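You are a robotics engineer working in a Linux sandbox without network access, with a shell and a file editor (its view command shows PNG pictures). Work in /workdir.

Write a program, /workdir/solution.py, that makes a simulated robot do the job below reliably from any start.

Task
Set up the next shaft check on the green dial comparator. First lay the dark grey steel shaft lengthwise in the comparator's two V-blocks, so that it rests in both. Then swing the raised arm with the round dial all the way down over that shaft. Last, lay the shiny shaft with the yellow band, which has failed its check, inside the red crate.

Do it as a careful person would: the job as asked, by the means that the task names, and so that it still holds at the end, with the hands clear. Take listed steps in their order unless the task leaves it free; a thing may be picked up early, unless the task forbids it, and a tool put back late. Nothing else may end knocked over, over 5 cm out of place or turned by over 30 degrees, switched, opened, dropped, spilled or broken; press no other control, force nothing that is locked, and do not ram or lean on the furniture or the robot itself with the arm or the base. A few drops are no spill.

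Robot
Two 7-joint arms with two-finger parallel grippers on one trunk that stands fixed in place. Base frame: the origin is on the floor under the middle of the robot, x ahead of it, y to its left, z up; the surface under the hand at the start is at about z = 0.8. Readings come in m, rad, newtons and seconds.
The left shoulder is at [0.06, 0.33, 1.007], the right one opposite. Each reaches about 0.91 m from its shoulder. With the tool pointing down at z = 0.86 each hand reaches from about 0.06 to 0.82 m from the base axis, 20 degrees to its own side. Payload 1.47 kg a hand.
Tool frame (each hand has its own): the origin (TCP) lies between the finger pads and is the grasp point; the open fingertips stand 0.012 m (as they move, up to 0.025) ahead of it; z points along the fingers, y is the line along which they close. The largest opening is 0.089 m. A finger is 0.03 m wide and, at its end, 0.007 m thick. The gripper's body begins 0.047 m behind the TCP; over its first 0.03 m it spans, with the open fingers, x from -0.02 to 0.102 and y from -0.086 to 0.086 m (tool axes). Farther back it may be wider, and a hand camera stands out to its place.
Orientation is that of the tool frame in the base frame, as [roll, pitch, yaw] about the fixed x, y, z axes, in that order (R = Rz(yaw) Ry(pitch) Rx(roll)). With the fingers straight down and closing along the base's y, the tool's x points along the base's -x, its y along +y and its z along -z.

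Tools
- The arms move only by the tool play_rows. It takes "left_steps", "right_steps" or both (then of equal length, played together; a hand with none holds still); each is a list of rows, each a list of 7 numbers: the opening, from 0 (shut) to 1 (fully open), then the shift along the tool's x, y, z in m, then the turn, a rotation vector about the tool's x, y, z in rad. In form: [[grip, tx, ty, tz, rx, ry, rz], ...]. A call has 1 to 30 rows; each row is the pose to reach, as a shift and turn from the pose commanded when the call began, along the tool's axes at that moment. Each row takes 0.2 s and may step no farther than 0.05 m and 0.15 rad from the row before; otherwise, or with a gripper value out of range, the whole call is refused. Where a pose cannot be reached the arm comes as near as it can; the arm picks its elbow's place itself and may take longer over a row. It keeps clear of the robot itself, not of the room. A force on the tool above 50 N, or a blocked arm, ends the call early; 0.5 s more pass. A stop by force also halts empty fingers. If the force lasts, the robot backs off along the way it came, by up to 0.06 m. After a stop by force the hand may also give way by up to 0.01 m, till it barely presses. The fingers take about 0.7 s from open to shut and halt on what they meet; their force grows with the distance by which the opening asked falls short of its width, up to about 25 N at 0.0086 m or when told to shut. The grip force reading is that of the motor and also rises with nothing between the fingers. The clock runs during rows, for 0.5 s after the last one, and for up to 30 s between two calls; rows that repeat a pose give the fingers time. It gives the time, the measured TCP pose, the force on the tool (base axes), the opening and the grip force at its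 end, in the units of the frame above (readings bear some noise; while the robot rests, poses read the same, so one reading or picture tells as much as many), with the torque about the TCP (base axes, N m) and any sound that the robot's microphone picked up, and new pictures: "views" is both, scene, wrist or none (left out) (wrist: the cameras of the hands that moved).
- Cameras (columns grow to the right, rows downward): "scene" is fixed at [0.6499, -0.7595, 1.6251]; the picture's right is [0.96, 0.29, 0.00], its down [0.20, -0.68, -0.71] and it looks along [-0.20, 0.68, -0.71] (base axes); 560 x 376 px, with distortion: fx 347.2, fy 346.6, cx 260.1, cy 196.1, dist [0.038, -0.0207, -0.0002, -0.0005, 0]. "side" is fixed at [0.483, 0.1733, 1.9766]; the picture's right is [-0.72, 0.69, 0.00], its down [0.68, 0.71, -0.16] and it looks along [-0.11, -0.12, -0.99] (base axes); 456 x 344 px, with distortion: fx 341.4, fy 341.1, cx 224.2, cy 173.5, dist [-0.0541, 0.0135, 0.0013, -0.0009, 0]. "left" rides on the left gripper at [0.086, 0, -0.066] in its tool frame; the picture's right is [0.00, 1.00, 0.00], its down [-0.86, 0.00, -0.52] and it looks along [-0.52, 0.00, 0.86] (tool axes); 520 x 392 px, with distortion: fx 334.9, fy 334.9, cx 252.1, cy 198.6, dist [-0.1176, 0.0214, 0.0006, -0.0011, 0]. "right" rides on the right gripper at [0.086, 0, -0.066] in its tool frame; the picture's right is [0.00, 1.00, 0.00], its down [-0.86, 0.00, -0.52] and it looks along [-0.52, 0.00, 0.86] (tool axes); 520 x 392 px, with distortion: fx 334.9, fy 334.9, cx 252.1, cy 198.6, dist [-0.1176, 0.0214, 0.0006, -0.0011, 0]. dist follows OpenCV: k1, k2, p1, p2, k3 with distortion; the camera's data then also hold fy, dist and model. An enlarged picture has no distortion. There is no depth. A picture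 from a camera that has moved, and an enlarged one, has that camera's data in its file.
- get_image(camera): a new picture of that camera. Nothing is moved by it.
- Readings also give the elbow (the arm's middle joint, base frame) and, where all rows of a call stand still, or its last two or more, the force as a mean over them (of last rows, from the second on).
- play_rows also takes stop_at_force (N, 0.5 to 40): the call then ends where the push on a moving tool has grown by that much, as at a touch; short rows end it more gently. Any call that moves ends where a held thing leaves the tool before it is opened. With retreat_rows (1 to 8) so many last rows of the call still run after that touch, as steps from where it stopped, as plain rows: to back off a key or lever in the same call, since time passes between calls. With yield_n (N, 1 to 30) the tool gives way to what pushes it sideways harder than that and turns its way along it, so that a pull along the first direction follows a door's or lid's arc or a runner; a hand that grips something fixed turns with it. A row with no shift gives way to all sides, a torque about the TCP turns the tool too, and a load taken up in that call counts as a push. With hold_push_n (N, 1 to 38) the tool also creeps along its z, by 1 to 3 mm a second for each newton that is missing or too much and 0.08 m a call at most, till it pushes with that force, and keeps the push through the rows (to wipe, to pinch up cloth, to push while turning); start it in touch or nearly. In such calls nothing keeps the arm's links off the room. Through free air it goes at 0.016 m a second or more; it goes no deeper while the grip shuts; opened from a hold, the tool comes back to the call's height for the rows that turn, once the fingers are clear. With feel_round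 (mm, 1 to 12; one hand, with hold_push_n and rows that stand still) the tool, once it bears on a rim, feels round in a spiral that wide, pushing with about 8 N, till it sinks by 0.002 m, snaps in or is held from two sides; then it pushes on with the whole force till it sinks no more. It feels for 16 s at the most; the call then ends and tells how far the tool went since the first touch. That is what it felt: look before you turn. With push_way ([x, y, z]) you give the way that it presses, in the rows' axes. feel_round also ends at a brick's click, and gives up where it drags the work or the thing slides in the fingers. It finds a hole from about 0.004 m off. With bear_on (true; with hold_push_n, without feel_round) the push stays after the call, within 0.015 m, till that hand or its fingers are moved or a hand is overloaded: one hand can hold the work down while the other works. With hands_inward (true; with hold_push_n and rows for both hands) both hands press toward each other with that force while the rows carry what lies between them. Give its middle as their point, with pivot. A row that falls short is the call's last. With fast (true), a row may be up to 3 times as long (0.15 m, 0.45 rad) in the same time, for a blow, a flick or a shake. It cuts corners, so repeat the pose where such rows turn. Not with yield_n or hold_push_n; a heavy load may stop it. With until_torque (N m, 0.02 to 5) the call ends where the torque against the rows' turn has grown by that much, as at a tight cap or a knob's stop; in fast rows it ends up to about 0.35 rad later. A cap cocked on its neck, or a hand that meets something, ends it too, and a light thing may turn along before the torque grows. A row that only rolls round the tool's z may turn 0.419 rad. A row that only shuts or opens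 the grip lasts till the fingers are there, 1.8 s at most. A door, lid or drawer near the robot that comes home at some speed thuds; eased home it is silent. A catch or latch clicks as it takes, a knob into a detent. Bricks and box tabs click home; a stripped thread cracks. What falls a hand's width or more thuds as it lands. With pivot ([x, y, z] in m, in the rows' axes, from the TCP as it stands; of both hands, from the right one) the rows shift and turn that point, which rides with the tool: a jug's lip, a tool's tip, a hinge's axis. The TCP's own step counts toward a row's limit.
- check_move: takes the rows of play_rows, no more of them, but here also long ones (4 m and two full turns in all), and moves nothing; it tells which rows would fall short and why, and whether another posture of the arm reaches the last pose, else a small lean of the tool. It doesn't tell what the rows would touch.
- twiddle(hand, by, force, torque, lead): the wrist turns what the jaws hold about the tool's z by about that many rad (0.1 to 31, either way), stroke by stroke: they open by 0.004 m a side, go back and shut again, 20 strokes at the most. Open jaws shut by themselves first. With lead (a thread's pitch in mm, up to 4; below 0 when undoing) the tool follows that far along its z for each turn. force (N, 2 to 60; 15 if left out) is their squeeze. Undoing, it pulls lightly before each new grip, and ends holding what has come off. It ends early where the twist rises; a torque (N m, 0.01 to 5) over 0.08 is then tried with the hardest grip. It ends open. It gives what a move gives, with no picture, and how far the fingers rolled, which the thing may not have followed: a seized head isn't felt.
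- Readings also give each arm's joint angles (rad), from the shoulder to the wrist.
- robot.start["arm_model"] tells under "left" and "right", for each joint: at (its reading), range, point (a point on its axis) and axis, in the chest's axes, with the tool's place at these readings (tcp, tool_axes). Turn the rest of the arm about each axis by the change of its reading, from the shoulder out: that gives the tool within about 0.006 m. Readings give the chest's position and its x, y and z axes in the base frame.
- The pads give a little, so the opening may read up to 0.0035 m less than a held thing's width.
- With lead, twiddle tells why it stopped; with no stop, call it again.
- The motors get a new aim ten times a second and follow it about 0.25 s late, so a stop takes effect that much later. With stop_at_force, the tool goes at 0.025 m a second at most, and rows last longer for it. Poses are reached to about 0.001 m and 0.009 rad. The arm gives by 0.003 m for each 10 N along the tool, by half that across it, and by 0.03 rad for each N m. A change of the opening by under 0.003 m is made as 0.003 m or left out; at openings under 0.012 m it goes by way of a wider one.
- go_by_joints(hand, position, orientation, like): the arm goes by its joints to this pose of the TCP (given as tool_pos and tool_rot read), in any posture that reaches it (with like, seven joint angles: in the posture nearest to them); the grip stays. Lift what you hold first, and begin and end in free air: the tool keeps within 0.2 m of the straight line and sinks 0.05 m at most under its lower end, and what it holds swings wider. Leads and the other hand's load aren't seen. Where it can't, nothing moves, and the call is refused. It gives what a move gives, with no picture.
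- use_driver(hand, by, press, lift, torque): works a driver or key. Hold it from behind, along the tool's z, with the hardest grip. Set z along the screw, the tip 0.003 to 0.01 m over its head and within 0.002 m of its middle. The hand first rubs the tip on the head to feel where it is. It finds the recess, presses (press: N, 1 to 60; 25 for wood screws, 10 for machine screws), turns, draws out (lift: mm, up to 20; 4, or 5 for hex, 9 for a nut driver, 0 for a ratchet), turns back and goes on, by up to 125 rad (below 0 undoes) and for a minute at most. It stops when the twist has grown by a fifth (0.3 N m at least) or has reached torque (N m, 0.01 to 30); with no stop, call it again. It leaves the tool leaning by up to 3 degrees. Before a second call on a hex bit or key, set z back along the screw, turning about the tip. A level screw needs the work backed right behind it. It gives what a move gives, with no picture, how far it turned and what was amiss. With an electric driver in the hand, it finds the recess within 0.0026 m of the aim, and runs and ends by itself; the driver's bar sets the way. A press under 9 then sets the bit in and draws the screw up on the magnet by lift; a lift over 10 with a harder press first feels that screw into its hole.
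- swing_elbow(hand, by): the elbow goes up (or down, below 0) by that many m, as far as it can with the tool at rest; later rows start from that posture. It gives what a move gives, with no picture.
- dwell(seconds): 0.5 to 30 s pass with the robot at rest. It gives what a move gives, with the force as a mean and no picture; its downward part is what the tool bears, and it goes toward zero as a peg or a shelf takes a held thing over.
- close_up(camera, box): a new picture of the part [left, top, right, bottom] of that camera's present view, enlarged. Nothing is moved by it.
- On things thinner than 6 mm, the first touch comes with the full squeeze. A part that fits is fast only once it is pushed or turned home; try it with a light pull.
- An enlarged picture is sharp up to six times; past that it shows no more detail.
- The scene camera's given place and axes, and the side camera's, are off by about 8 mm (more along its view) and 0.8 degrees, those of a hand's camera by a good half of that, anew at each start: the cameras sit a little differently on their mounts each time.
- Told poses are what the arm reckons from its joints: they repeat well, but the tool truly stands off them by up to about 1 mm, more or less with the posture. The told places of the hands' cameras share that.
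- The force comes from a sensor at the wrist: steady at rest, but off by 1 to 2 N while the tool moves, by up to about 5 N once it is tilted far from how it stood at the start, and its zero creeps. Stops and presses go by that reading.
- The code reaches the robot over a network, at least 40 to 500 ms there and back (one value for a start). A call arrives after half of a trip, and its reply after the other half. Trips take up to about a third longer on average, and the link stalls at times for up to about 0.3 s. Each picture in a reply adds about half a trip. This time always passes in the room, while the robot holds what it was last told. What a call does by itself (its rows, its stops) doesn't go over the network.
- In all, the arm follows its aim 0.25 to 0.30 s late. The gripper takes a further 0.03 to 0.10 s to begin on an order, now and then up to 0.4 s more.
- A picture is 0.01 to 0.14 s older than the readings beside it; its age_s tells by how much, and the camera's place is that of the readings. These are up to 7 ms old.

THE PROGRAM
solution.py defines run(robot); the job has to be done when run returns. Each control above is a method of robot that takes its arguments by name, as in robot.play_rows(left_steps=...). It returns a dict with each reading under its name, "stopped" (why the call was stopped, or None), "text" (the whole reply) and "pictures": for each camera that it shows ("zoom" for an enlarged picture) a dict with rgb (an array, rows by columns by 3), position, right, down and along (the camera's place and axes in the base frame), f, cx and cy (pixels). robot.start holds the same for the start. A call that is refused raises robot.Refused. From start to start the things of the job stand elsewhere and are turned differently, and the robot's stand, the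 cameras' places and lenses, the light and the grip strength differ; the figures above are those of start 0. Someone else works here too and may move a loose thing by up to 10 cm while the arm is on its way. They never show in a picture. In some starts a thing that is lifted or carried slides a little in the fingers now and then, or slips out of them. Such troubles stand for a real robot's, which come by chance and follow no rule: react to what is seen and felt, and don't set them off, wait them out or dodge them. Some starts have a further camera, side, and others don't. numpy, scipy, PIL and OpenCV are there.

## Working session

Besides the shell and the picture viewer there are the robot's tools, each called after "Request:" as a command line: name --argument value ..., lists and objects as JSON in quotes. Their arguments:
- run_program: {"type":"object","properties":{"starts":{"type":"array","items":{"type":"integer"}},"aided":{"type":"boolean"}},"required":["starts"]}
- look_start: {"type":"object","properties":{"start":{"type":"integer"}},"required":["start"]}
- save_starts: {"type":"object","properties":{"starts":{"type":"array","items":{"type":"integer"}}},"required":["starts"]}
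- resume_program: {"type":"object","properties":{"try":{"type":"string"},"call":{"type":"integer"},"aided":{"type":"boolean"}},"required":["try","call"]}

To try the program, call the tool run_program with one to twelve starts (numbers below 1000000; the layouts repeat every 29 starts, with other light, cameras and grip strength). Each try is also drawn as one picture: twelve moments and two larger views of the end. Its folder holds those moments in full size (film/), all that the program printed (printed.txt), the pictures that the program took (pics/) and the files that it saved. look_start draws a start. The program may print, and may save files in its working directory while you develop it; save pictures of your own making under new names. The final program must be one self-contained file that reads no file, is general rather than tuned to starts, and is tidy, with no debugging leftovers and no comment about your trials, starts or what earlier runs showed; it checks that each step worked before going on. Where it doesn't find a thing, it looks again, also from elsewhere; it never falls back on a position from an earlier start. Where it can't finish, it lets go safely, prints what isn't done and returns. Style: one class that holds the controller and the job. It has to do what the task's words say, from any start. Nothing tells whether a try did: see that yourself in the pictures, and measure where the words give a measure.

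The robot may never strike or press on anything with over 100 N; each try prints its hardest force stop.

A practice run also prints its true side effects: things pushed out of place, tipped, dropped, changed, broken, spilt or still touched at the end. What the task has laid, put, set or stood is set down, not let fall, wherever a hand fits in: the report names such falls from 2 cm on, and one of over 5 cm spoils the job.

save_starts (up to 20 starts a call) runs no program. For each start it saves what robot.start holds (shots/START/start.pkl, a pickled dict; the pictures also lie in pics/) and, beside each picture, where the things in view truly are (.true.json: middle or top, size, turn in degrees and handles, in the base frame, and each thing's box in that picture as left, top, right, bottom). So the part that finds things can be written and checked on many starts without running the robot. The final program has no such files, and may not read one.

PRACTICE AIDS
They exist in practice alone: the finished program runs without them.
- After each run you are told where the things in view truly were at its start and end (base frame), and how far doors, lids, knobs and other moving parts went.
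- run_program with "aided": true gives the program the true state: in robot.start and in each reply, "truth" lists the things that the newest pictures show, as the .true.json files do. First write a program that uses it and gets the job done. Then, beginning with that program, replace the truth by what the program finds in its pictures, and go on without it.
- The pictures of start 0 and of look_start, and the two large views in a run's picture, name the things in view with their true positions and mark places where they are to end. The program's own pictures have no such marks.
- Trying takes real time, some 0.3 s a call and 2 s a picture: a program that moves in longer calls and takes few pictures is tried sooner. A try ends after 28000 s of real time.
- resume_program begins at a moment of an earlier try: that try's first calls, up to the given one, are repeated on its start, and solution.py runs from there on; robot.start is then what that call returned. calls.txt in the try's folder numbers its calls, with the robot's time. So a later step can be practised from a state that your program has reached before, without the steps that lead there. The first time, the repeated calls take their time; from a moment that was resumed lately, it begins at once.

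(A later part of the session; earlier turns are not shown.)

```bash
cd /workdir/dev && cat vis.py
```

```text
"""Sets up a shaft check: dark shaft into the V-blocks, dial arm down, failed shaft into the red crate.

Everything is found with the hand cameras, whose mounts are first calibrated on the fingers' outline.
Lengths are in metres and angles in radians. A tool pose is [x, y, z, heading, lean, pitch]: the
fingers point down, the camera faces the heading, then the tool leans about its x and pitches about its y.
"""
import itertools

import cv2
import numpy as np
from scipy import ndimage, optimize
from scipy.spatial.transform import Rotation

# Robot.
HANDS = ("left", "right")
OTHER = {"left": "right", "right": "left"}
SIDE = {"left": 1, "right": -1}
SHOULDER = {hand: np.array([0.06, 0.33 * SIDE[hand], 1.007]) for hand in HANDS}
ARM_LENGTH = 0.625  # shoulder to wrist, short of a stretched elbow
WRIST_OFFSET = (0.07, 0.247)  # wrist to TCP: outward, downward
REACH = 0.66  # level, from the shoulder, with the fingers down
SHARED_REACH = 0.39  # ahead of the robot, the middle of what both hands reach
FINGERS_DOWN = np.diag([-1.0, 1.0, -1.0])
OPEN = 0.089
FINGERTIP = 0.025  # ahead of the TCP, when nearly shut
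CAMERA_PLACE = np.array([0.086, 0, -0.066])
CAMERA_AXES = np.array([[0, 1, 0], [-0.856, 0, -0.517], [-0.517, 0, 0.856]]).T
FINGER_OUTLINE = np.array([[14, 53.3, -16.6], [14, 53.3, -4.6], [14, 52.1, -4], [14, 52.1, 11.4], [14, 45.8, 11.4],
                           [12.3, 44.5, 10.8], [-15.6, 44.6, 11], [-15.6, 44.7, -4.6]]) / 1000

# Bench and shafts.
BENCH = 0.8
SHAFT_LENGTH = 0.25
SHAFT_RADIUS = 0.005

# Comparator: origin on the bench midway between the V-blocks, x toward the hinge, y along the shaft.
PLATE = (-0.042, 0.112, 0.107, 0.024)  # front, back, half width, height
BOLTS = [(x, y, 0.029) for x in (-0.029, 0.099) for y in (-0.093, 0.093)]
BOLT_RADIUS = 0.0063
BLOCK_SPAN = (0.051, 0.075)
BLOCK_PROFILE = ([-0.023, -0.017, 0, 0.017, 0.023], [0.067, 0.067, 0.05, 0.067, 0.067])
SEAT_HEIGHT = 0.057
HINGE = np.array([0.085, 0, 0.1])
HANDLE_ARM = 0.067
HANDLE_RADIUS = 0.008
HANDLE_SPAN = (-0.076, -0.04)

# Crate: origin on the bench under its middle, x along its length.
CRATE_RIM = (0.15, 0.095, 0.074)
CRATE_FLOOR = 0.014
CRATE_CORNER = 0.02
CRATE_FOOT_INSET = 0.008
CRATE_DIAGONAL = np.radians(25)

# Motion.
TRAVEL_HEIGHT = BENCH + 0.26  # of the empty hand, above the raised dial
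HOVER_HEIGHT = BENCH + 0.18
CARRY_HEIGHT = BENCH + 0.13  # of the hand with a shaft, above the crates
SURVEY_HEIGHT = BENCH + 0.49  # of the camera
SURVEY_PITCH = 0.54  # makes the camera look straight down
STATIONS = ((0.44, 0.22), (0.36, 0.08), (0.4, 0.42))  # of the camera: ahead, to the hand's own side
PARKING = (0.25, 0.6, 1.15)
PARKING_JOINTS = [-1.0, -0.45, 0.0, 1.95, 0.0, 1.65, 0.6]
VIEWPOINTS = ((-0.04, -0.085, 0.26), (-0.08, -0.06, 0.26), (-0.02, -0.12, 0.27))  # of the TCP, by the comparator
TURNING_ROOM = 0.18  # in front of the V-blocks, for a held shaft to swing clear of the dial
SHAFT_OPENING = 0.026
SHAFT_AHEAD = FINGERTIP - SHAFT_RADIUS  # of a held shaft from the TCP
SEAT_LEAN = np.radians(35)  # keeps the hand clear of the raised dial
ROWS = 22  # to a call, so that its whole turn stays below half a circle
ATTEMPTS = 8

# Colours, as [log(red / green), log(blue / green)].
BENCH_COLOUR = np.array([-0.42, -0.22], np.float32)
PLATE_COLOUR = np.array([-0.15, -0.06], np.float32)
COLOUR_WEIGHTS = np.array([1, 0.7, 0.25], np.float32)  # of those two and of log brightness


# ---------------------------------------------------------------- geometry

def turn(vector):
    return Rotation.from_rotvec(vector).as_matrix()


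def unit(vector):
    return vector / np.linalg.norm(vector, axis=-1, keepdims=True)


def heading_vector(angle):
    return np.array([np.cos(angle), np.sin(angle), 0])


def placed(frame, points):
    """Base coordinates of points given in an upright frame [x, y, z, yaw]."""
    return np.asarray(points) @ turn([0, 0, frame[3]]).T + frame[:3]


def within(frame, points):
    """Coordinates in an upright frame [x, y, z, yaw] of points given in the base frame."""
    return (np.asarray(points) - frame[:3]) @ turn([0, 0, frame[3]])


def direction(start, end):
    return np.arctan2(end[1] - start[1], end[0] - start[0])


def level_distance(a, b):
    return np.hypot(a[0] - b[0], a[1] - b[1])


def handle_place(angle, y):
    return HINGE + [-HANDLE_ARM * np.cos(angle), y, HANDLE_ARM * np.sin(angle)]


def shaft_ends(centre, heading):
    return centre + np.outer([-0.5, 0.5], SHAFT_LENGTH * heading_vector(heading))


def attitude(angles):
    """Tool axes for [heading, lean, pitch]."""
    return FINGERS_DOWN @ Rotation.from_euler("ZXY", np.multiply(angles, [-1, 1, 1])).as_matrix()


def upright(place, z, heading):
    return np.array([place[0], place[1], z, heading, 0, 0])


def raised(pose, by):
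    return pose + np.array([0, 0, by, 0, 0, 0])


def nearer_hand(place):
    return min(HANDS, key=lambda hand: level_distance(place, SHOULDER[hand]))


def drawn_in(hand, pose):
    """An upright pose, drawn toward the shoulder as far as the arm's reach demands."""
    shoulder = SHOULDER[hand]
    reach = WRIST_OFFSET[0] + np.sqrt(ARM_LENGTH ** 2 - (pose[2] + WRIST_OFFSET[1] - shoulder[2]) ** 2)
    return np.r_[shoulder[:2] + (pose[:2] - shoulder[:2]) * min(1, reach / level_distance(pose, shoulder)), pose[2:]]


def winding(hand, place, heading):
    """How far the wrist is wound from the middle of its range, with this heading at this place."""
    return SIDE[hand] * (heading - direction(SHOULDER[hand], place)) - np.pi


def unwound(hand, place, heading):
    """The equivalent of a heading that lies within the wrist's range."""
    return heading - SIDE[hand] * 2 * np.pi * np.round(winding(hand, place, heading) / (2 * np.pi))


def both_ways(hand, place, heading):
    return [unwound(hand, place, heading + half) for half in (0, np.pi)]


# ---------------------------------------------------------------- pictures

def make_view(picture, mount, opening=OPEN):
    """A hand camera's picture: camera corrected by mount (shift, turn), colours balanced, fingers masked out."""
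    light = np.log(picture["rgb"].astype(np.float32) + 10)
    red, green, blue = np.moveaxis(light, -1, 0)
    chroma = np.dstack([red - green, blue - green])
    bench = np.linalg.norm(chroma - BENCH_COLOUR, axis=2) < 0.17
    if bench.mean() > 0.05:
        chroma -= np.clip(np.median(chroma[bench], axis=0) - BENCH_COLOUR, -0.07, 0.07)
    view = {"place": picture["position"], "axes": np.column_stack([picture[k] for k in ("right", "down", "along")]),
            "focal": np.array([picture["f"], picture.get("fy", picture["f"])]),
            "centre": np.array([picture["cx"], picture["cy"]]), "dist": np.array(picture.get("dist", np.zeros(5))),
            "colour": np.dstack([chroma, light.max(axis=2)]), "clear": np.ones(red.shape, np.float32)}
    tip = 0.013 if opening > OPEN - 0.003 else 0.026
    finger = np.array([(x, opening / 2 + y, z) for x in (-0.015, 0.017)
                       for y, z in ((-0.001, tip), (0.009, tip), (-0.001, -0.04), (0.016, -0.04))])
    link = np.array([(x, opening / 2 + y, tip - z) for x in (-0.015, 0.019)
                     for y, z in ((0, 0.034), (0.022, 0.034), (0, 0.07), (0.055, 0.07))])
    for part in (finger, link, finger * [1, -1, 1], link * [1, -1, 1]):
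        corners = project(tool_view(view, mount), part)
        cv2.fillConvexPoly(view["clear"], cv2.convexHull(corners.astype(np.int32)), 0)
    return mounted(view, mount)


def mounted(view, mount):
    return dict(view, place=view["place"] + view["axes"] @ mount[:3], axes=view["axes"] @ turn(mount[3:]))


def tool_view(view, mount):
    """A hand camera's view, placed in its own tool frame."""
    return mounted(dict(view, place=CAMERA_PLACE, axes=CAMERA_AXES), mount)


def project(view, points):
    local = (np.asarray(points) - view["place"]) @ view["axes"]
    depth = np.maximum(local[..., 2], 1e-3)
    x, y = np.clip(local[..., 0] / depth, -3, 3), np.clip(local[..., 1] / depth, -3, 3)
    k1, k2, p1, p2, k3 = view["dist"]
    r2 = np.minimum(x * x + y * y, 1.8)
    gain = 1 + r2 * (k1 + r2 * (k2 + r2 * k3))
    bent = np.stack([x * gain + 2 * p1 * x * y + p2 * (r2 + 2 * x * x),
                     y * gain + p1 * (r2 + 2 * y * y) + 2 * p2 * x * y], axis=-1)
    return bent * view["focal"] + view["centre"]


def unproject(view, pixels, z):
    """Points at height z that the pixels show."""
    bent = (np.asarray(pixels, float) - view["centre"]) / view["focal"]
    straight = cv2.undistortPoints(bent[:, None], np.eye(3), view["dist"])[:, 0]
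    rays = np.column_stack([straight, np.ones(len(straight))]) @ view["axes"].T
    return along_sight(view, view["place"] + rays, z)


def along_sight(view, points, z):
    """The points, slid along their lines of sight to height z."""
    rays = points - view["place"]
    return view["place"] + rays * ((z - view["place"][2]) / np.minimum(rays[:, 2], -1e-3))[:, None]


def sample(view, image, points):
    """Values of an image of this view at a (rows, columns, 3) array of points; zero outside it."""
    return cv2.remap(image, project(view, points).astype(np.float32), None, cv2.INTER_LINEAR)


def level_grid(centre, cells, cell, z):
    steps = np.arange(-cells, cells + 1) * cell
    x, y = np.meshgrid(centre[0] + steps, centre[1] + steps, indexing="ij")
    return np.dstack([x, y, np.full_like(x, z)])


def blur(image, sigma):
    return cv2.GaussianBlur(image, (0, 0), sigma)


def ramp(value, low, high):
    return np.clip((value - low) / (high - low), 0, 1)


def likeness(colour, target, spread):
    return np.exp(-0.5 * ((colour[..., :2] - target) ** 2).sum(axis=-1) / spread ** 2)


def mount_from_fingers(views):
    """Shift and roll of a hand camera on its mount, from the outline of the fully open fingers."""
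    slopes = np.mean([np.tanh(np.dstack(np.gradient(blur(view["colour"][..., 2], 1.2))[::-1]) / 0.15)
                      for view in views], axis=0)
    edge = np.concatenate([np.linspace(a, b, int(np.linalg.norm(b - a) / 0.0012) + 1, endpoint=False)
                           for a, b in zip(FINGER_OUTLINE, FINGER_OUTLINE[1:])])
    edges = np.stack([edge, edge[::-1] * [1, -1, 1]])
    along = np.gradient(project(tool_view(views[0], np.zeros(6)), edges), axis=1).reshape(-1, 2)
    outward = unit(along)[:, ::-1] * [-1, 1]

    def contrast(shifts, roll):
        points = edges.reshape(1, -1, 3) - (shifts @ CAMERA_AXES.T)[:, None]
        found = sample(tool_view(views[0], np.array([0, 0, 0, 0, 0, roll])), slopes, points)
        return (found * outward).sum(axis=2).mean(axis=1)

    shifts = np.mgrid[-15:16, -15:16, -15:16].reshape(3, -1).T * 0.0008
    first = np.append(shifts[np.argmax(contrast(shifts, 0))], 0)
    simplex = first + np.vstack([np.zeros(4), np.diag([0.0005, 0.0005, 0.0005, 0.006])])
    fit = optimize.minimize(lambda mount: -contrast(mount[None, :3], mount[3])[0], first, method="Nelder-Mead",
                            options={"initial_simplex": simplex, "xatol": 2e-5})
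    return np.insert(fit.x, 3, [0, 0])


def mount_from_turning(views, mount):
    """Adds the camera's tilt about the fingertips: the one that makes views from one spot agree on the bench."""
    sift, features = cv2.SIFT_create(contrastThreshold=0.02), []
    for view in views:
        grey = np.clip(np.exp(view["colour"][..., 2]) - 10, 0, 255).astype(np.uint8)
        keys, descriptors = sift.detectAndCompute(grey, view["clear"].astype(np.uint8))
        if len(keys) > 1:
            features.append((view, np.array([key.pt for key in keys]) - 0.25, descriptors))
    pairs = []
    for (view_a, pixels_a, words_a), (view_b, pixels_b, words_b) in itertools.combinations(features, 2):
        good = np.array([(m.queryIdx, m.trainIdx) for m, n in cv2.BFMatcher().knnMatch(words_a, words_b, k=2)
                         if m.distance < 0.75 * n.distance])
        if len(good) >= 15:
            pairs.append((view_a, pixels_a[good[:, 0]], view_b, pixels_b[good[:, 1]]))
    if not pairs:
        return mount
    tips = (FINGER_OUTLINE.mean(axis=0) * [1, 0, 1] - CAMERA_PLACE) @ CAMERA_AXES - mount[:3]

    def tilted(tilt):
        return mount + np.r_[-np.cross([*tilt, 0], tips), tilt, 0]

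    def mismatch(tilt):
        return np.concatenate([unproject(mounted(a, tilted(tilt)), in_a, BENCH + 0.02)
                               - unproject(mounted(b, tilted(tilt)), in_b, BENCH + 0.02)
                               for a, in_a, b, in_b in pairs])[:, :2].ravel()

    return tilted(optimize.least_squares(mismatch, [0, 0], bounds=(-0.03, 0.03), loss="cauchy", f_scale=0.003).x)


# ---------------------------------------------------------------- comparator and crate

def match_model(view, evidence, model, centre, reach, cell, yaws):
    """Best frame [x, y, z, yaw] and its score for weighted model points [x, y, z, weight] on an evidence image."""
    span = int(round(reach / cell))
    border = int(np.hypot(model[:, 0], model[:, 1]).max() / cell) + 2
    layers = {z: sample(view, evidence * view["clear"], level_grid(centre, span + border, cell, centre[2] + z))
              for z in np.unique(model[:, 2])}
    size, best = 2 * span + 1, (None, -np.inf)
    for yaw in yaws:
        starts = np.round(model[:, :3] @ turn([0, 0, yaw]).T / cell).astype(int) + border
        total = sum(weight * layers[z][i:i + size, j:j + size]
                    for (i, j, _), (_, _, z, weight) in zip(starts, model.tolist()))
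        if total.max() > best[1]:
            i, j = np.unravel_index(np.argmax(total), total.shape)
            best = np.array([centre[0] + (i - span) * cell, centre[1] + (j - span) * cell, centre[2], yaw]), total.max()
    return best[0], best[1] / np.abs(model[:, 3]).sum()


def edge_model(corners, gap, spacing, closed=True):
    """Points of weight +1 just inside and -1 just outside an anticlockwise outline."""
    corners, model = np.array(corners, float), []
    for a, b in zip(corners, np.roll(corners, -1, axis=0) if closed else corners[1:]):
        inward = gap * unit(np.cross([0, 0, 1], b - a))
        count = max(1, round(np.linalg.norm(b - a) / spacing))
        for share in (np.arange(count) + 0.5) / count:
            model += [[*(a + (b - a) * share + inward * sign), sign] for sign in (1, -1)]
    return np.round(model, 5)


def rectangle(x0, x1, y0, y1, z):
    return [(x0, y0, z), (x1, y0, z), (x1, y1, z), (x0, y1, z)]


def steel_model(gap):
    """Outlines of the comparator's bare steel: the bolt heads and the faces of the V-blocks."""
    profile = list(zip(*BLOCK_PROFILE))
    outlines = [[np.add(bolt, BOLT_RADIUS * heading_vector(angle)) for angle in np.arange(8) * np.pi / 4]
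                for bolt in BOLTS]
    for y0, y1 in (BLOCK_SPAN, (-BLOCK_SPAN[1], -BLOCK_SPAN[0])):
        outlines.append([(x, y0, z) for x, z in profile] + [(x, y1, z) for x, z in profile[::-1]])
    return np.vstack([edge_model(outline, gap, 0.008) for outline in outlines])


def pixels_per_metre(view, point):
    return view["focal"][0] / np.linalg.norm(view["place"] - point[:3])


def local_contrast(image, fine, coarse, level):
    return np.tanh((blur(image, fine) - blur(image, coarse)) / level)


def find_comparator(view):
    """Yields quality and rough frame of the comparator, if its grey-green plate shows on the green bench."""
    colour = blur(view["colour"], 1)
    evidence = likeness(colour, PLATE_COLOUR, 0.08) - likeness(colour, BENCH_COLOUR, 0.12)
    front, back, half, top = PLATE
    area = [(x, y, top, 1) for x in np.linspace(front + 0.02, back - 0.02, 8)
            for y in np.linspace(0.02 - half, half - 0.02, 11)]
    model = np.vstack([area, edge_model(rectangle(front, back, -half, half, top), 0.007, 0.012)])
    frame, quality = match_model(view, evidence, model, np.append(view["place"][:2], BENCH), 0.35, 0.004,
                                 np.radians(np.arange(-45, 46, 3)))
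    if quality > 0.45:
        yield quality, frame


def refine_comparator(view, frame):
    """Exact frame of the comparator from its bare steel, or None if that isn't near the rough frame."""
    scale = pixels_per_metre(view, frame)
    steel = view["colour"][..., 0] + 0.25 * view["colour"][..., 2]
    for gap, reach, cell, swing in ((0.003, 0.02, 0.0015, 5), (0.002, 0.003, 0.0005, 1.5)):
        evidence = local_contrast(steel, 0.7 * gap * scale, 3 * gap * scale, 0.06)
        frame, quality = match_model(view, evidence, steel_model(gap), frame, reach, cell,
                                     frame[3] + np.radians(np.linspace(-swing, swing, 11)))
    return frame if quality > 0.12 else None


def find_handle(view, comparator):
    """Angle of the dial arm above its lowest position, from its black handle, and the match's quality."""
    angles = np.radians(np.arange(-6, 106, 0.5))
    ys = np.linspace(HANDLE_SPAN[0] + 0.002, HANDLE_SPAN[1] - 0.002, 16)
    axis = placed(comparator, [[handle_place(angle, y) for y in ys] for angle in angles])
    across = unit(np.cross(axis - view["place"], heading_vector(comparator[3] + np.pi / 2)))
    colour = blur(view["colour"], 0.8)

    def at(offset):
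        return sample(view, colour, axis + offset * across)

    body = np.mean([at(offset) for offset in np.linspace(-0.75, 0.75, 5) * HANDLE_RADIUS], axis=0)
    black = ramp(np.median(colour[..., 2]) - body[..., 2], 0, 0.25) * likeness(body, 0, 0.18)
    outline = np.mean([np.tanh(difference(at(side * (HANDLE_RADIUS + 0.002)), at(side * (HANDLE_RADIUS - 0.002))) / 0.2)
                       for side in (1, -1)], axis=0)
    score = (black * outline * sample(view, view["clear"], axis)).mean(axis=1)
    return angles[np.argmax(score)], score.max()


def crate_edge_points(view):
    """Points of the largest red patch's true outline, at the height of the crate's rim."""
    colour = blur(view["colour"], 0.8)
    red = ndimage.binary_opening(colour[..., 0] - np.abs(colour[..., 1]) > 0.2, iterations=2)
    hidden = view["clear"] == 0
    labels, count = ndimage.label(red & ~hidden)
    if count == 0:
        return np.zeros((0, 3))
    areas = np.bincount(labels.ravel())[1:]
    patch = ndimage.binary_fill_holes(np.isin(labels, 1 + np.flatnonzero(areas > 0.2 * areas.max())))
    hull = np.zeros(patch.shape, np.uint8)
    cv2.fillConvexPoly(hull, cv2.convexHull(cv2.findNonZero(patch.astype(np.uint8))), 1)
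    edge = patch & ~ndimage.binary_erosion(patch) & ~ndimage.binary_erosion(hull, iterations=4)
    edge &= ndimage.binary_erosion(~hidden, iterations=4)
    if edge.sum() < 100:
        return np.zeros((0, 3))
    pixels = np.argwhere(edge)[:, ::-1]
    return unproject(view, pixels[::len(pixels) // 300 + 1], BENCH + CRATE_RIM[2])


def find_crate(view):
    """Yields quality and frame of the red crate, if its silhouette in this view fixes it beyond doubt."""
    points = crate_edge_points(view)
    if len(points) == 0:
        return
    half_length, half_width, top = CRATE_RIM
    half = np.array([half_length, half_width])
    normals = np.array([heading_vector(angle)[:2] for angle in np.radians(np.arange(0, 360, 7.5))])
    rim = np.abs(normals) @ (half - CRATE_CORNER) + CRATE_CORNER

    def frame_of(fit):
        return np.array([fit[0], fit[1], BENCH, fit[2]])

    def outside(fit):
        eye = within(frame_of(fit), view["place"])
        foot = (rim - CRATE_FOOT_INSET) * (1 - top / eye[2]) + normals @ eye[:2] * top / eye[2]
        return within(frame_of(fit), points)[:, :2] @ normals.T - np.maximum(rim, foot)

    guesses = []
    for yaw in np.radians(np.arange(0, 180, 5)):
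        low, high = np.percentile((points @ turn([0, 0, yaw]))[:, :2], [3, 97], axis=0)
        for x, y in itertools.product(*zip(low + half, high - half)):
            guesses.append([*(turn([0, 0, yaw]) @ [x, y, 0])[:2], yaw])
    guesses.sort(key=lambda guess: np.minimum(np.abs(outside(guess).max(axis=1)), 0.03).mean())
    fits = [optimize.least_squares(lambda fit: outside(fit).max(axis=1), guess, loss="cauchy", f_scale=0.002).x
            for guess in guesses[:16]]
    shares = np.array([np.mean(np.abs(outside(fit).max(axis=1)) < 0.004) for fit in fits])
    best = fits[np.argmax(shares)]
    rivals = [share for fit, share in zip(fits, shares) if np.linalg.norm(fit[:2] - best[:2]) > 0.01]
    gaps = outside(best)
    support = normals[gaps.argmax(axis=1)[np.abs(gaps.max(axis=1)) < 0.004]]
    firmness = np.linalg.eigvalsh(support.T @ support)[0] / len(points)
    if shares.max() > max([0.65, *rivals]) + 0.05 and firmness > 0.1:
        yield firmness, frame_of(best)


# ---------------------------------------------------------------- shafts

def difference(a, b):
    return np.linalg.norm((a - b) * COLOUR_WEIGHTS, axis=-1)


def stripe_contrast(colour, flank):
    """How far each cell is steel that stands out from the cells flank rows above and below it."""
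    above, below = ((colour - np.roll(colour, shift, axis=0)) * COLOUR_WEIGHTS for shift in (flank, -flank))
    weaker = np.minimum(np.linalg.norm(above, axis=-1), np.linalg.norm(below, axis=-1))
    alike = np.sqrt(np.maximum((above * below).sum(axis=-1), 0))
    steel = ramp(colour[..., 0], -0.34, -0.18) * ramp(colour[..., 0], 0.9, 0.5)
    return steel * np.minimum(weaker, 2 * alike)


def shaft_guesses(view, centre, reach, z):
    """End points of the few best shaft-long stripes at height z within reach of a centre."""
    cell = 0.002
    cells = int((reach + SHAFT_LENGTH / 2) / cell)
    grid = level_grid(centre, cells, cell, z)
    smooth = blur(view["colour"], max(0.5, 0.0017 * pixels_per_metre(view, grid[cells, cells])))
    plan = sample(view, np.dstack([smooth, view["clear"]]), grid)
    length, found = int(SHAFT_LENGTH / cell), []
    for degrees in range(0, 180, 2):
        back = cv2.getRotationMatrix2D((cells, cells), degrees, 1)
        turned = cv2.warpAffine(plan, back, plan.shape[:2], flags=cv2.INTER_LINEAR | cv2.WARP_INVERSE_MAP)
        stripe = ramp(stripe_contrast(turned[..., :3], 5), 0.06, 0.3) * (turned[..., 3] > 0.99)
        score = cv2.blur(stripe, (length, 1), borderType=cv2.BORDER_CONSTANT)
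        rows = score.max(axis=1)
        for row in np.flatnonzero((rows == ndimage.maximum_filter1d(rows, 7)) & (rows > 0.2)):
            column = np.flatnonzero(score[row] > rows[row] - 0.01).mean()
            j, i = back @ [[column - length / 2, column + length / 2], [row, row], [1, 1]]
            found.append((rows[row], grid[0, 0] + np.column_stack([i, j, [0, 0]]) * cell))
    guesses = []
    for _, ends in sorted(found, key=lambda entry: -entry[0]):
        if all(np.median(distance_to_segment(np.linspace(*ends, 9), *other)) > 0.012 for other in guesses):
            guesses.append(ends)
    return guesses[:8]


def distance_to_segment(points, a, b):
    share = np.clip((points - a) @ (b - a) / max((b - a) @ (b - a), 1e-9), 0, 1)
    return np.linalg.norm(points - a - share[..., None] * (b - a), axis=-1)


def shaft_strip(view, ends):
    """Colours and visibility round a line, in rows 0.5 mm apart and columns 1 mm apart, with their points."""
    axis = unit(ends[1] - ends[0])
    across = unit(np.cross(ends.mean(axis=0) - view["place"], axis))
    points = (ends.mean(axis=0) + np.arange(-50, 51)[:, None, None] * 0.0005 * across
              + np.arange(-190, 191)[:, None] * 0.001 * axis)
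    return sample(view, view["colour"], points), sample(view, view["clear"], points) > 0.99, points


def measure_shaft(view, guess):
    """The stripe next to a guessed shaft: its seen ends, which of them are true ends, and its looks."""
    colour, clear, points = shaft_strip(view, guess)
    contrast = stripe_contrast(cv2.blur(colour, (3, 15)), 18) * clear
    columns = np.arange(70, 311)
    lines = np.array(list(itertools.product(range(32, 69), repeat=2)))
    rows = np.linspace(lines[:, 0], lines[:, 1], len(columns), axis=1).round().astype(int)
    score = np.tanh(contrast / 0.4)[rows, columns].mean(axis=1)
    first, last = lines[score >= 0.97 * score.max()].mean(axis=0).round().astype(int)
    heights = points[50, columns[[0, -1]], 2]
    colour, clear, points = shaft_strip(view, along_sight(view, points[[first, last], columns[[0, -1]]], heights))

    smooth = cv2.blur(colour, (3, 11))
    stripe = ramp(stripe_contrast(smooth, 18)[50], 0.04, 0.2) * clear[50]
    gain = np.r_[0, np.cumsum(stripe - 0.4)]
    stop = int(np.argmax(gain - np.minimum.accumulate(gain)))
    start = int(np.argmin(gain[:stop + 1]))
    if stop - start < 60:
        return None
    coloured = (np.abs(smooth[..., 0]) > 0.27) & clear
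    beyond = (coloured[50, max(start - 12, 0):max(start - 3, 1)], coloured[50, min(stop + 3, 380):stop + 12])
    return {"ends": points[50, [start, stop - 1]], "true_ends": [part.mean() > 0.7 for part in beyond],
            "length": (stop - start) * 0.001, "cover": stripe[start:stop].mean(),
            "alone": min(coloured[rows, start:stop].mean(axis=1).max() for rows in ([20, 30], [70, 80])),
            "tint": np.median(smooth[50, start:stop, :2], axis=0),
            "shade": np.median(smooth[50, start:stop, 2]) - np.median(smooth[[10, 90], start:stop, 2])}


def is_lone_steel(stripe, banded):
    """Whether a stripe looks like a shaft by itself; only the shiny, banded one may mirror much of the red crate."""
    redness, blueness = stripe["tint"]
    grey = redness < (0.45 if banded else 0.22) and blueness > -0.2 and stripe["shade"] > -0.8
    return grey and stripe["cover"] > 0.75 and stripe["alone"] > 0.25


def whole_shaft(view, stripe):
    """Both ends of the shaft that a stripe shows, wholly or from one true end on; None if it is no shaft."""
    a, b = stripe["ends"]
    axis = unit(b - a)
    sights = stripe["ends"] - view["place"]
    overshoot = 0.0025 * np.abs(sights @ axis) / np.linalg.norm(np.cross(sights, axis), axis=1)
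    a, b = a + overshoot[0] * axis, b - overshoot[1] * axis
    spare = SHAFT_LENGTH - np.linalg.norm(b - a)
    if abs(spare) < 0.012:
        return np.array([a - axis * spare / 2, b + axis * spare / 2])
    trusted = stripe["true_ends"]
    if all(trusted) and spare < 0:  # it lies higher than assumed, and so looks longer
        return np.array([a, b])
    if all(trusted) and 0 < spare < 0.035:  # a tip that is seen at a slant mirrors what is behind it
        trusted = overshoot < overshoot[::-1]
    if sum(trusted) != 1 or abs(spare) > 0.1:
        return None
    return np.array([a, b + axis * spare] if trusted[0] else [a - axis * spare, b])


def has_band(view, ends):
    """Whether a shaft wears the yellow band near an end; None where the view leaves that open."""
    colour, clear, _ = shaft_strip(view, ends)
    yellow = cv2.blur(-colour[..., 1] - np.abs(colour[..., 0]), (7, 3))[42:59].max(axis=0)
    places = np.r_[75:110, 270:305]
    strength = yellow[places].max() - max(0, np.median(yellow[110:270]))
    if strength > 0.16:
        return True
    return False if strength < 0.11 and clear[50, places].all() else None


def find_shafts(view, banded, centre, reach, z=BENCH + SHAFT_RADIUS):
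    """Yields quality and ends of each shaft, banded or not, that lies by itself at height z near a centre."""
    for guess in shaft_guesses(view, centre, reach, z):
        stripe = measure_shaft(view, guess)
        ends = whole_shaft(view, stripe) if stripe and is_lone_steel(stripe, banded) else None
        if ends is not None and has_band(view, ends) is banded:
            yield stripe["cover"] + stripe["alone"] - 20 * abs(stripe["length"] - SHAFT_LENGTH), ends


def triangulate_shaft(side_eye, side_ends, eye, ends):
    """The ends seen from an eye, lifted off the bench if a sighting from the side shows the shaft raised or aslant."""
    normal, rays = np.cross(*(side_ends - side_eye)), ends - eye
    crossings = eye + rays * ((side_eye - eye) @ normal / (rays @ normal))[:, None]
    near, far = sorted(crossings, key=lambda end: level_distance(end, eye))
    lift = crossings[:, 2] - ends[:, 2]
    if lift.min() > -0.01 and 0.008 < lift.max() < 0.13 and abs(np.linalg.norm(far - near) - SHAFT_LENGTH) < 0.06:
        return np.array([near, near + SHAFT_LENGTH * unit(far - near)])
    return ends


def shaft_lies_along(view, ends):
    """Whether the view shows a good length of shaft on the line between two points."""
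    stripe = measure_shaft(view, ends)
    if stripe is None or stripe["length"] < 0.11:
        return False
    return np.linalg.norm(np.cross(stripe["ends"] - ends[0], unit(ends[1] - ends[0])), axis=1).max() < 0.007


def shaft_is_in_crate(view, crate):
    found = find_shafts(view, True, crate, 0.05, BENCH + CRATE_FLOOR + SHAFT_RADIUS)
    return any((np.abs(within(crate, ends)[:, :2]) < np.subtract(CRATE_RIM[:2], 0.012)).all() for _, ends in found)


def find_free_place(view, centre):
    """Frame of the barest stretch of bench near a centre, with room for a shaft and the hand, and how bare it is."""
    bare = ramp(likeness(blur(view["colour"], 1), BENCH_COLOUR, 0.12), 0.3, 0.5)
    roomy = 0.9 * cv2.erode(bare, np.ones((9, 9))) + 0.1 * blur(bare, 40)
    model = np.array([(x, y, 0, 1) for x in np.linspace(-0.15, 0.15, 16) for y in np.linspace(-0.06, 0.06, 7)])
    return match_model(view, roomy.astype(np.float32), model, centre, 0.12, 0.005, np.radians(np.arange(0, 180, 15)))
```

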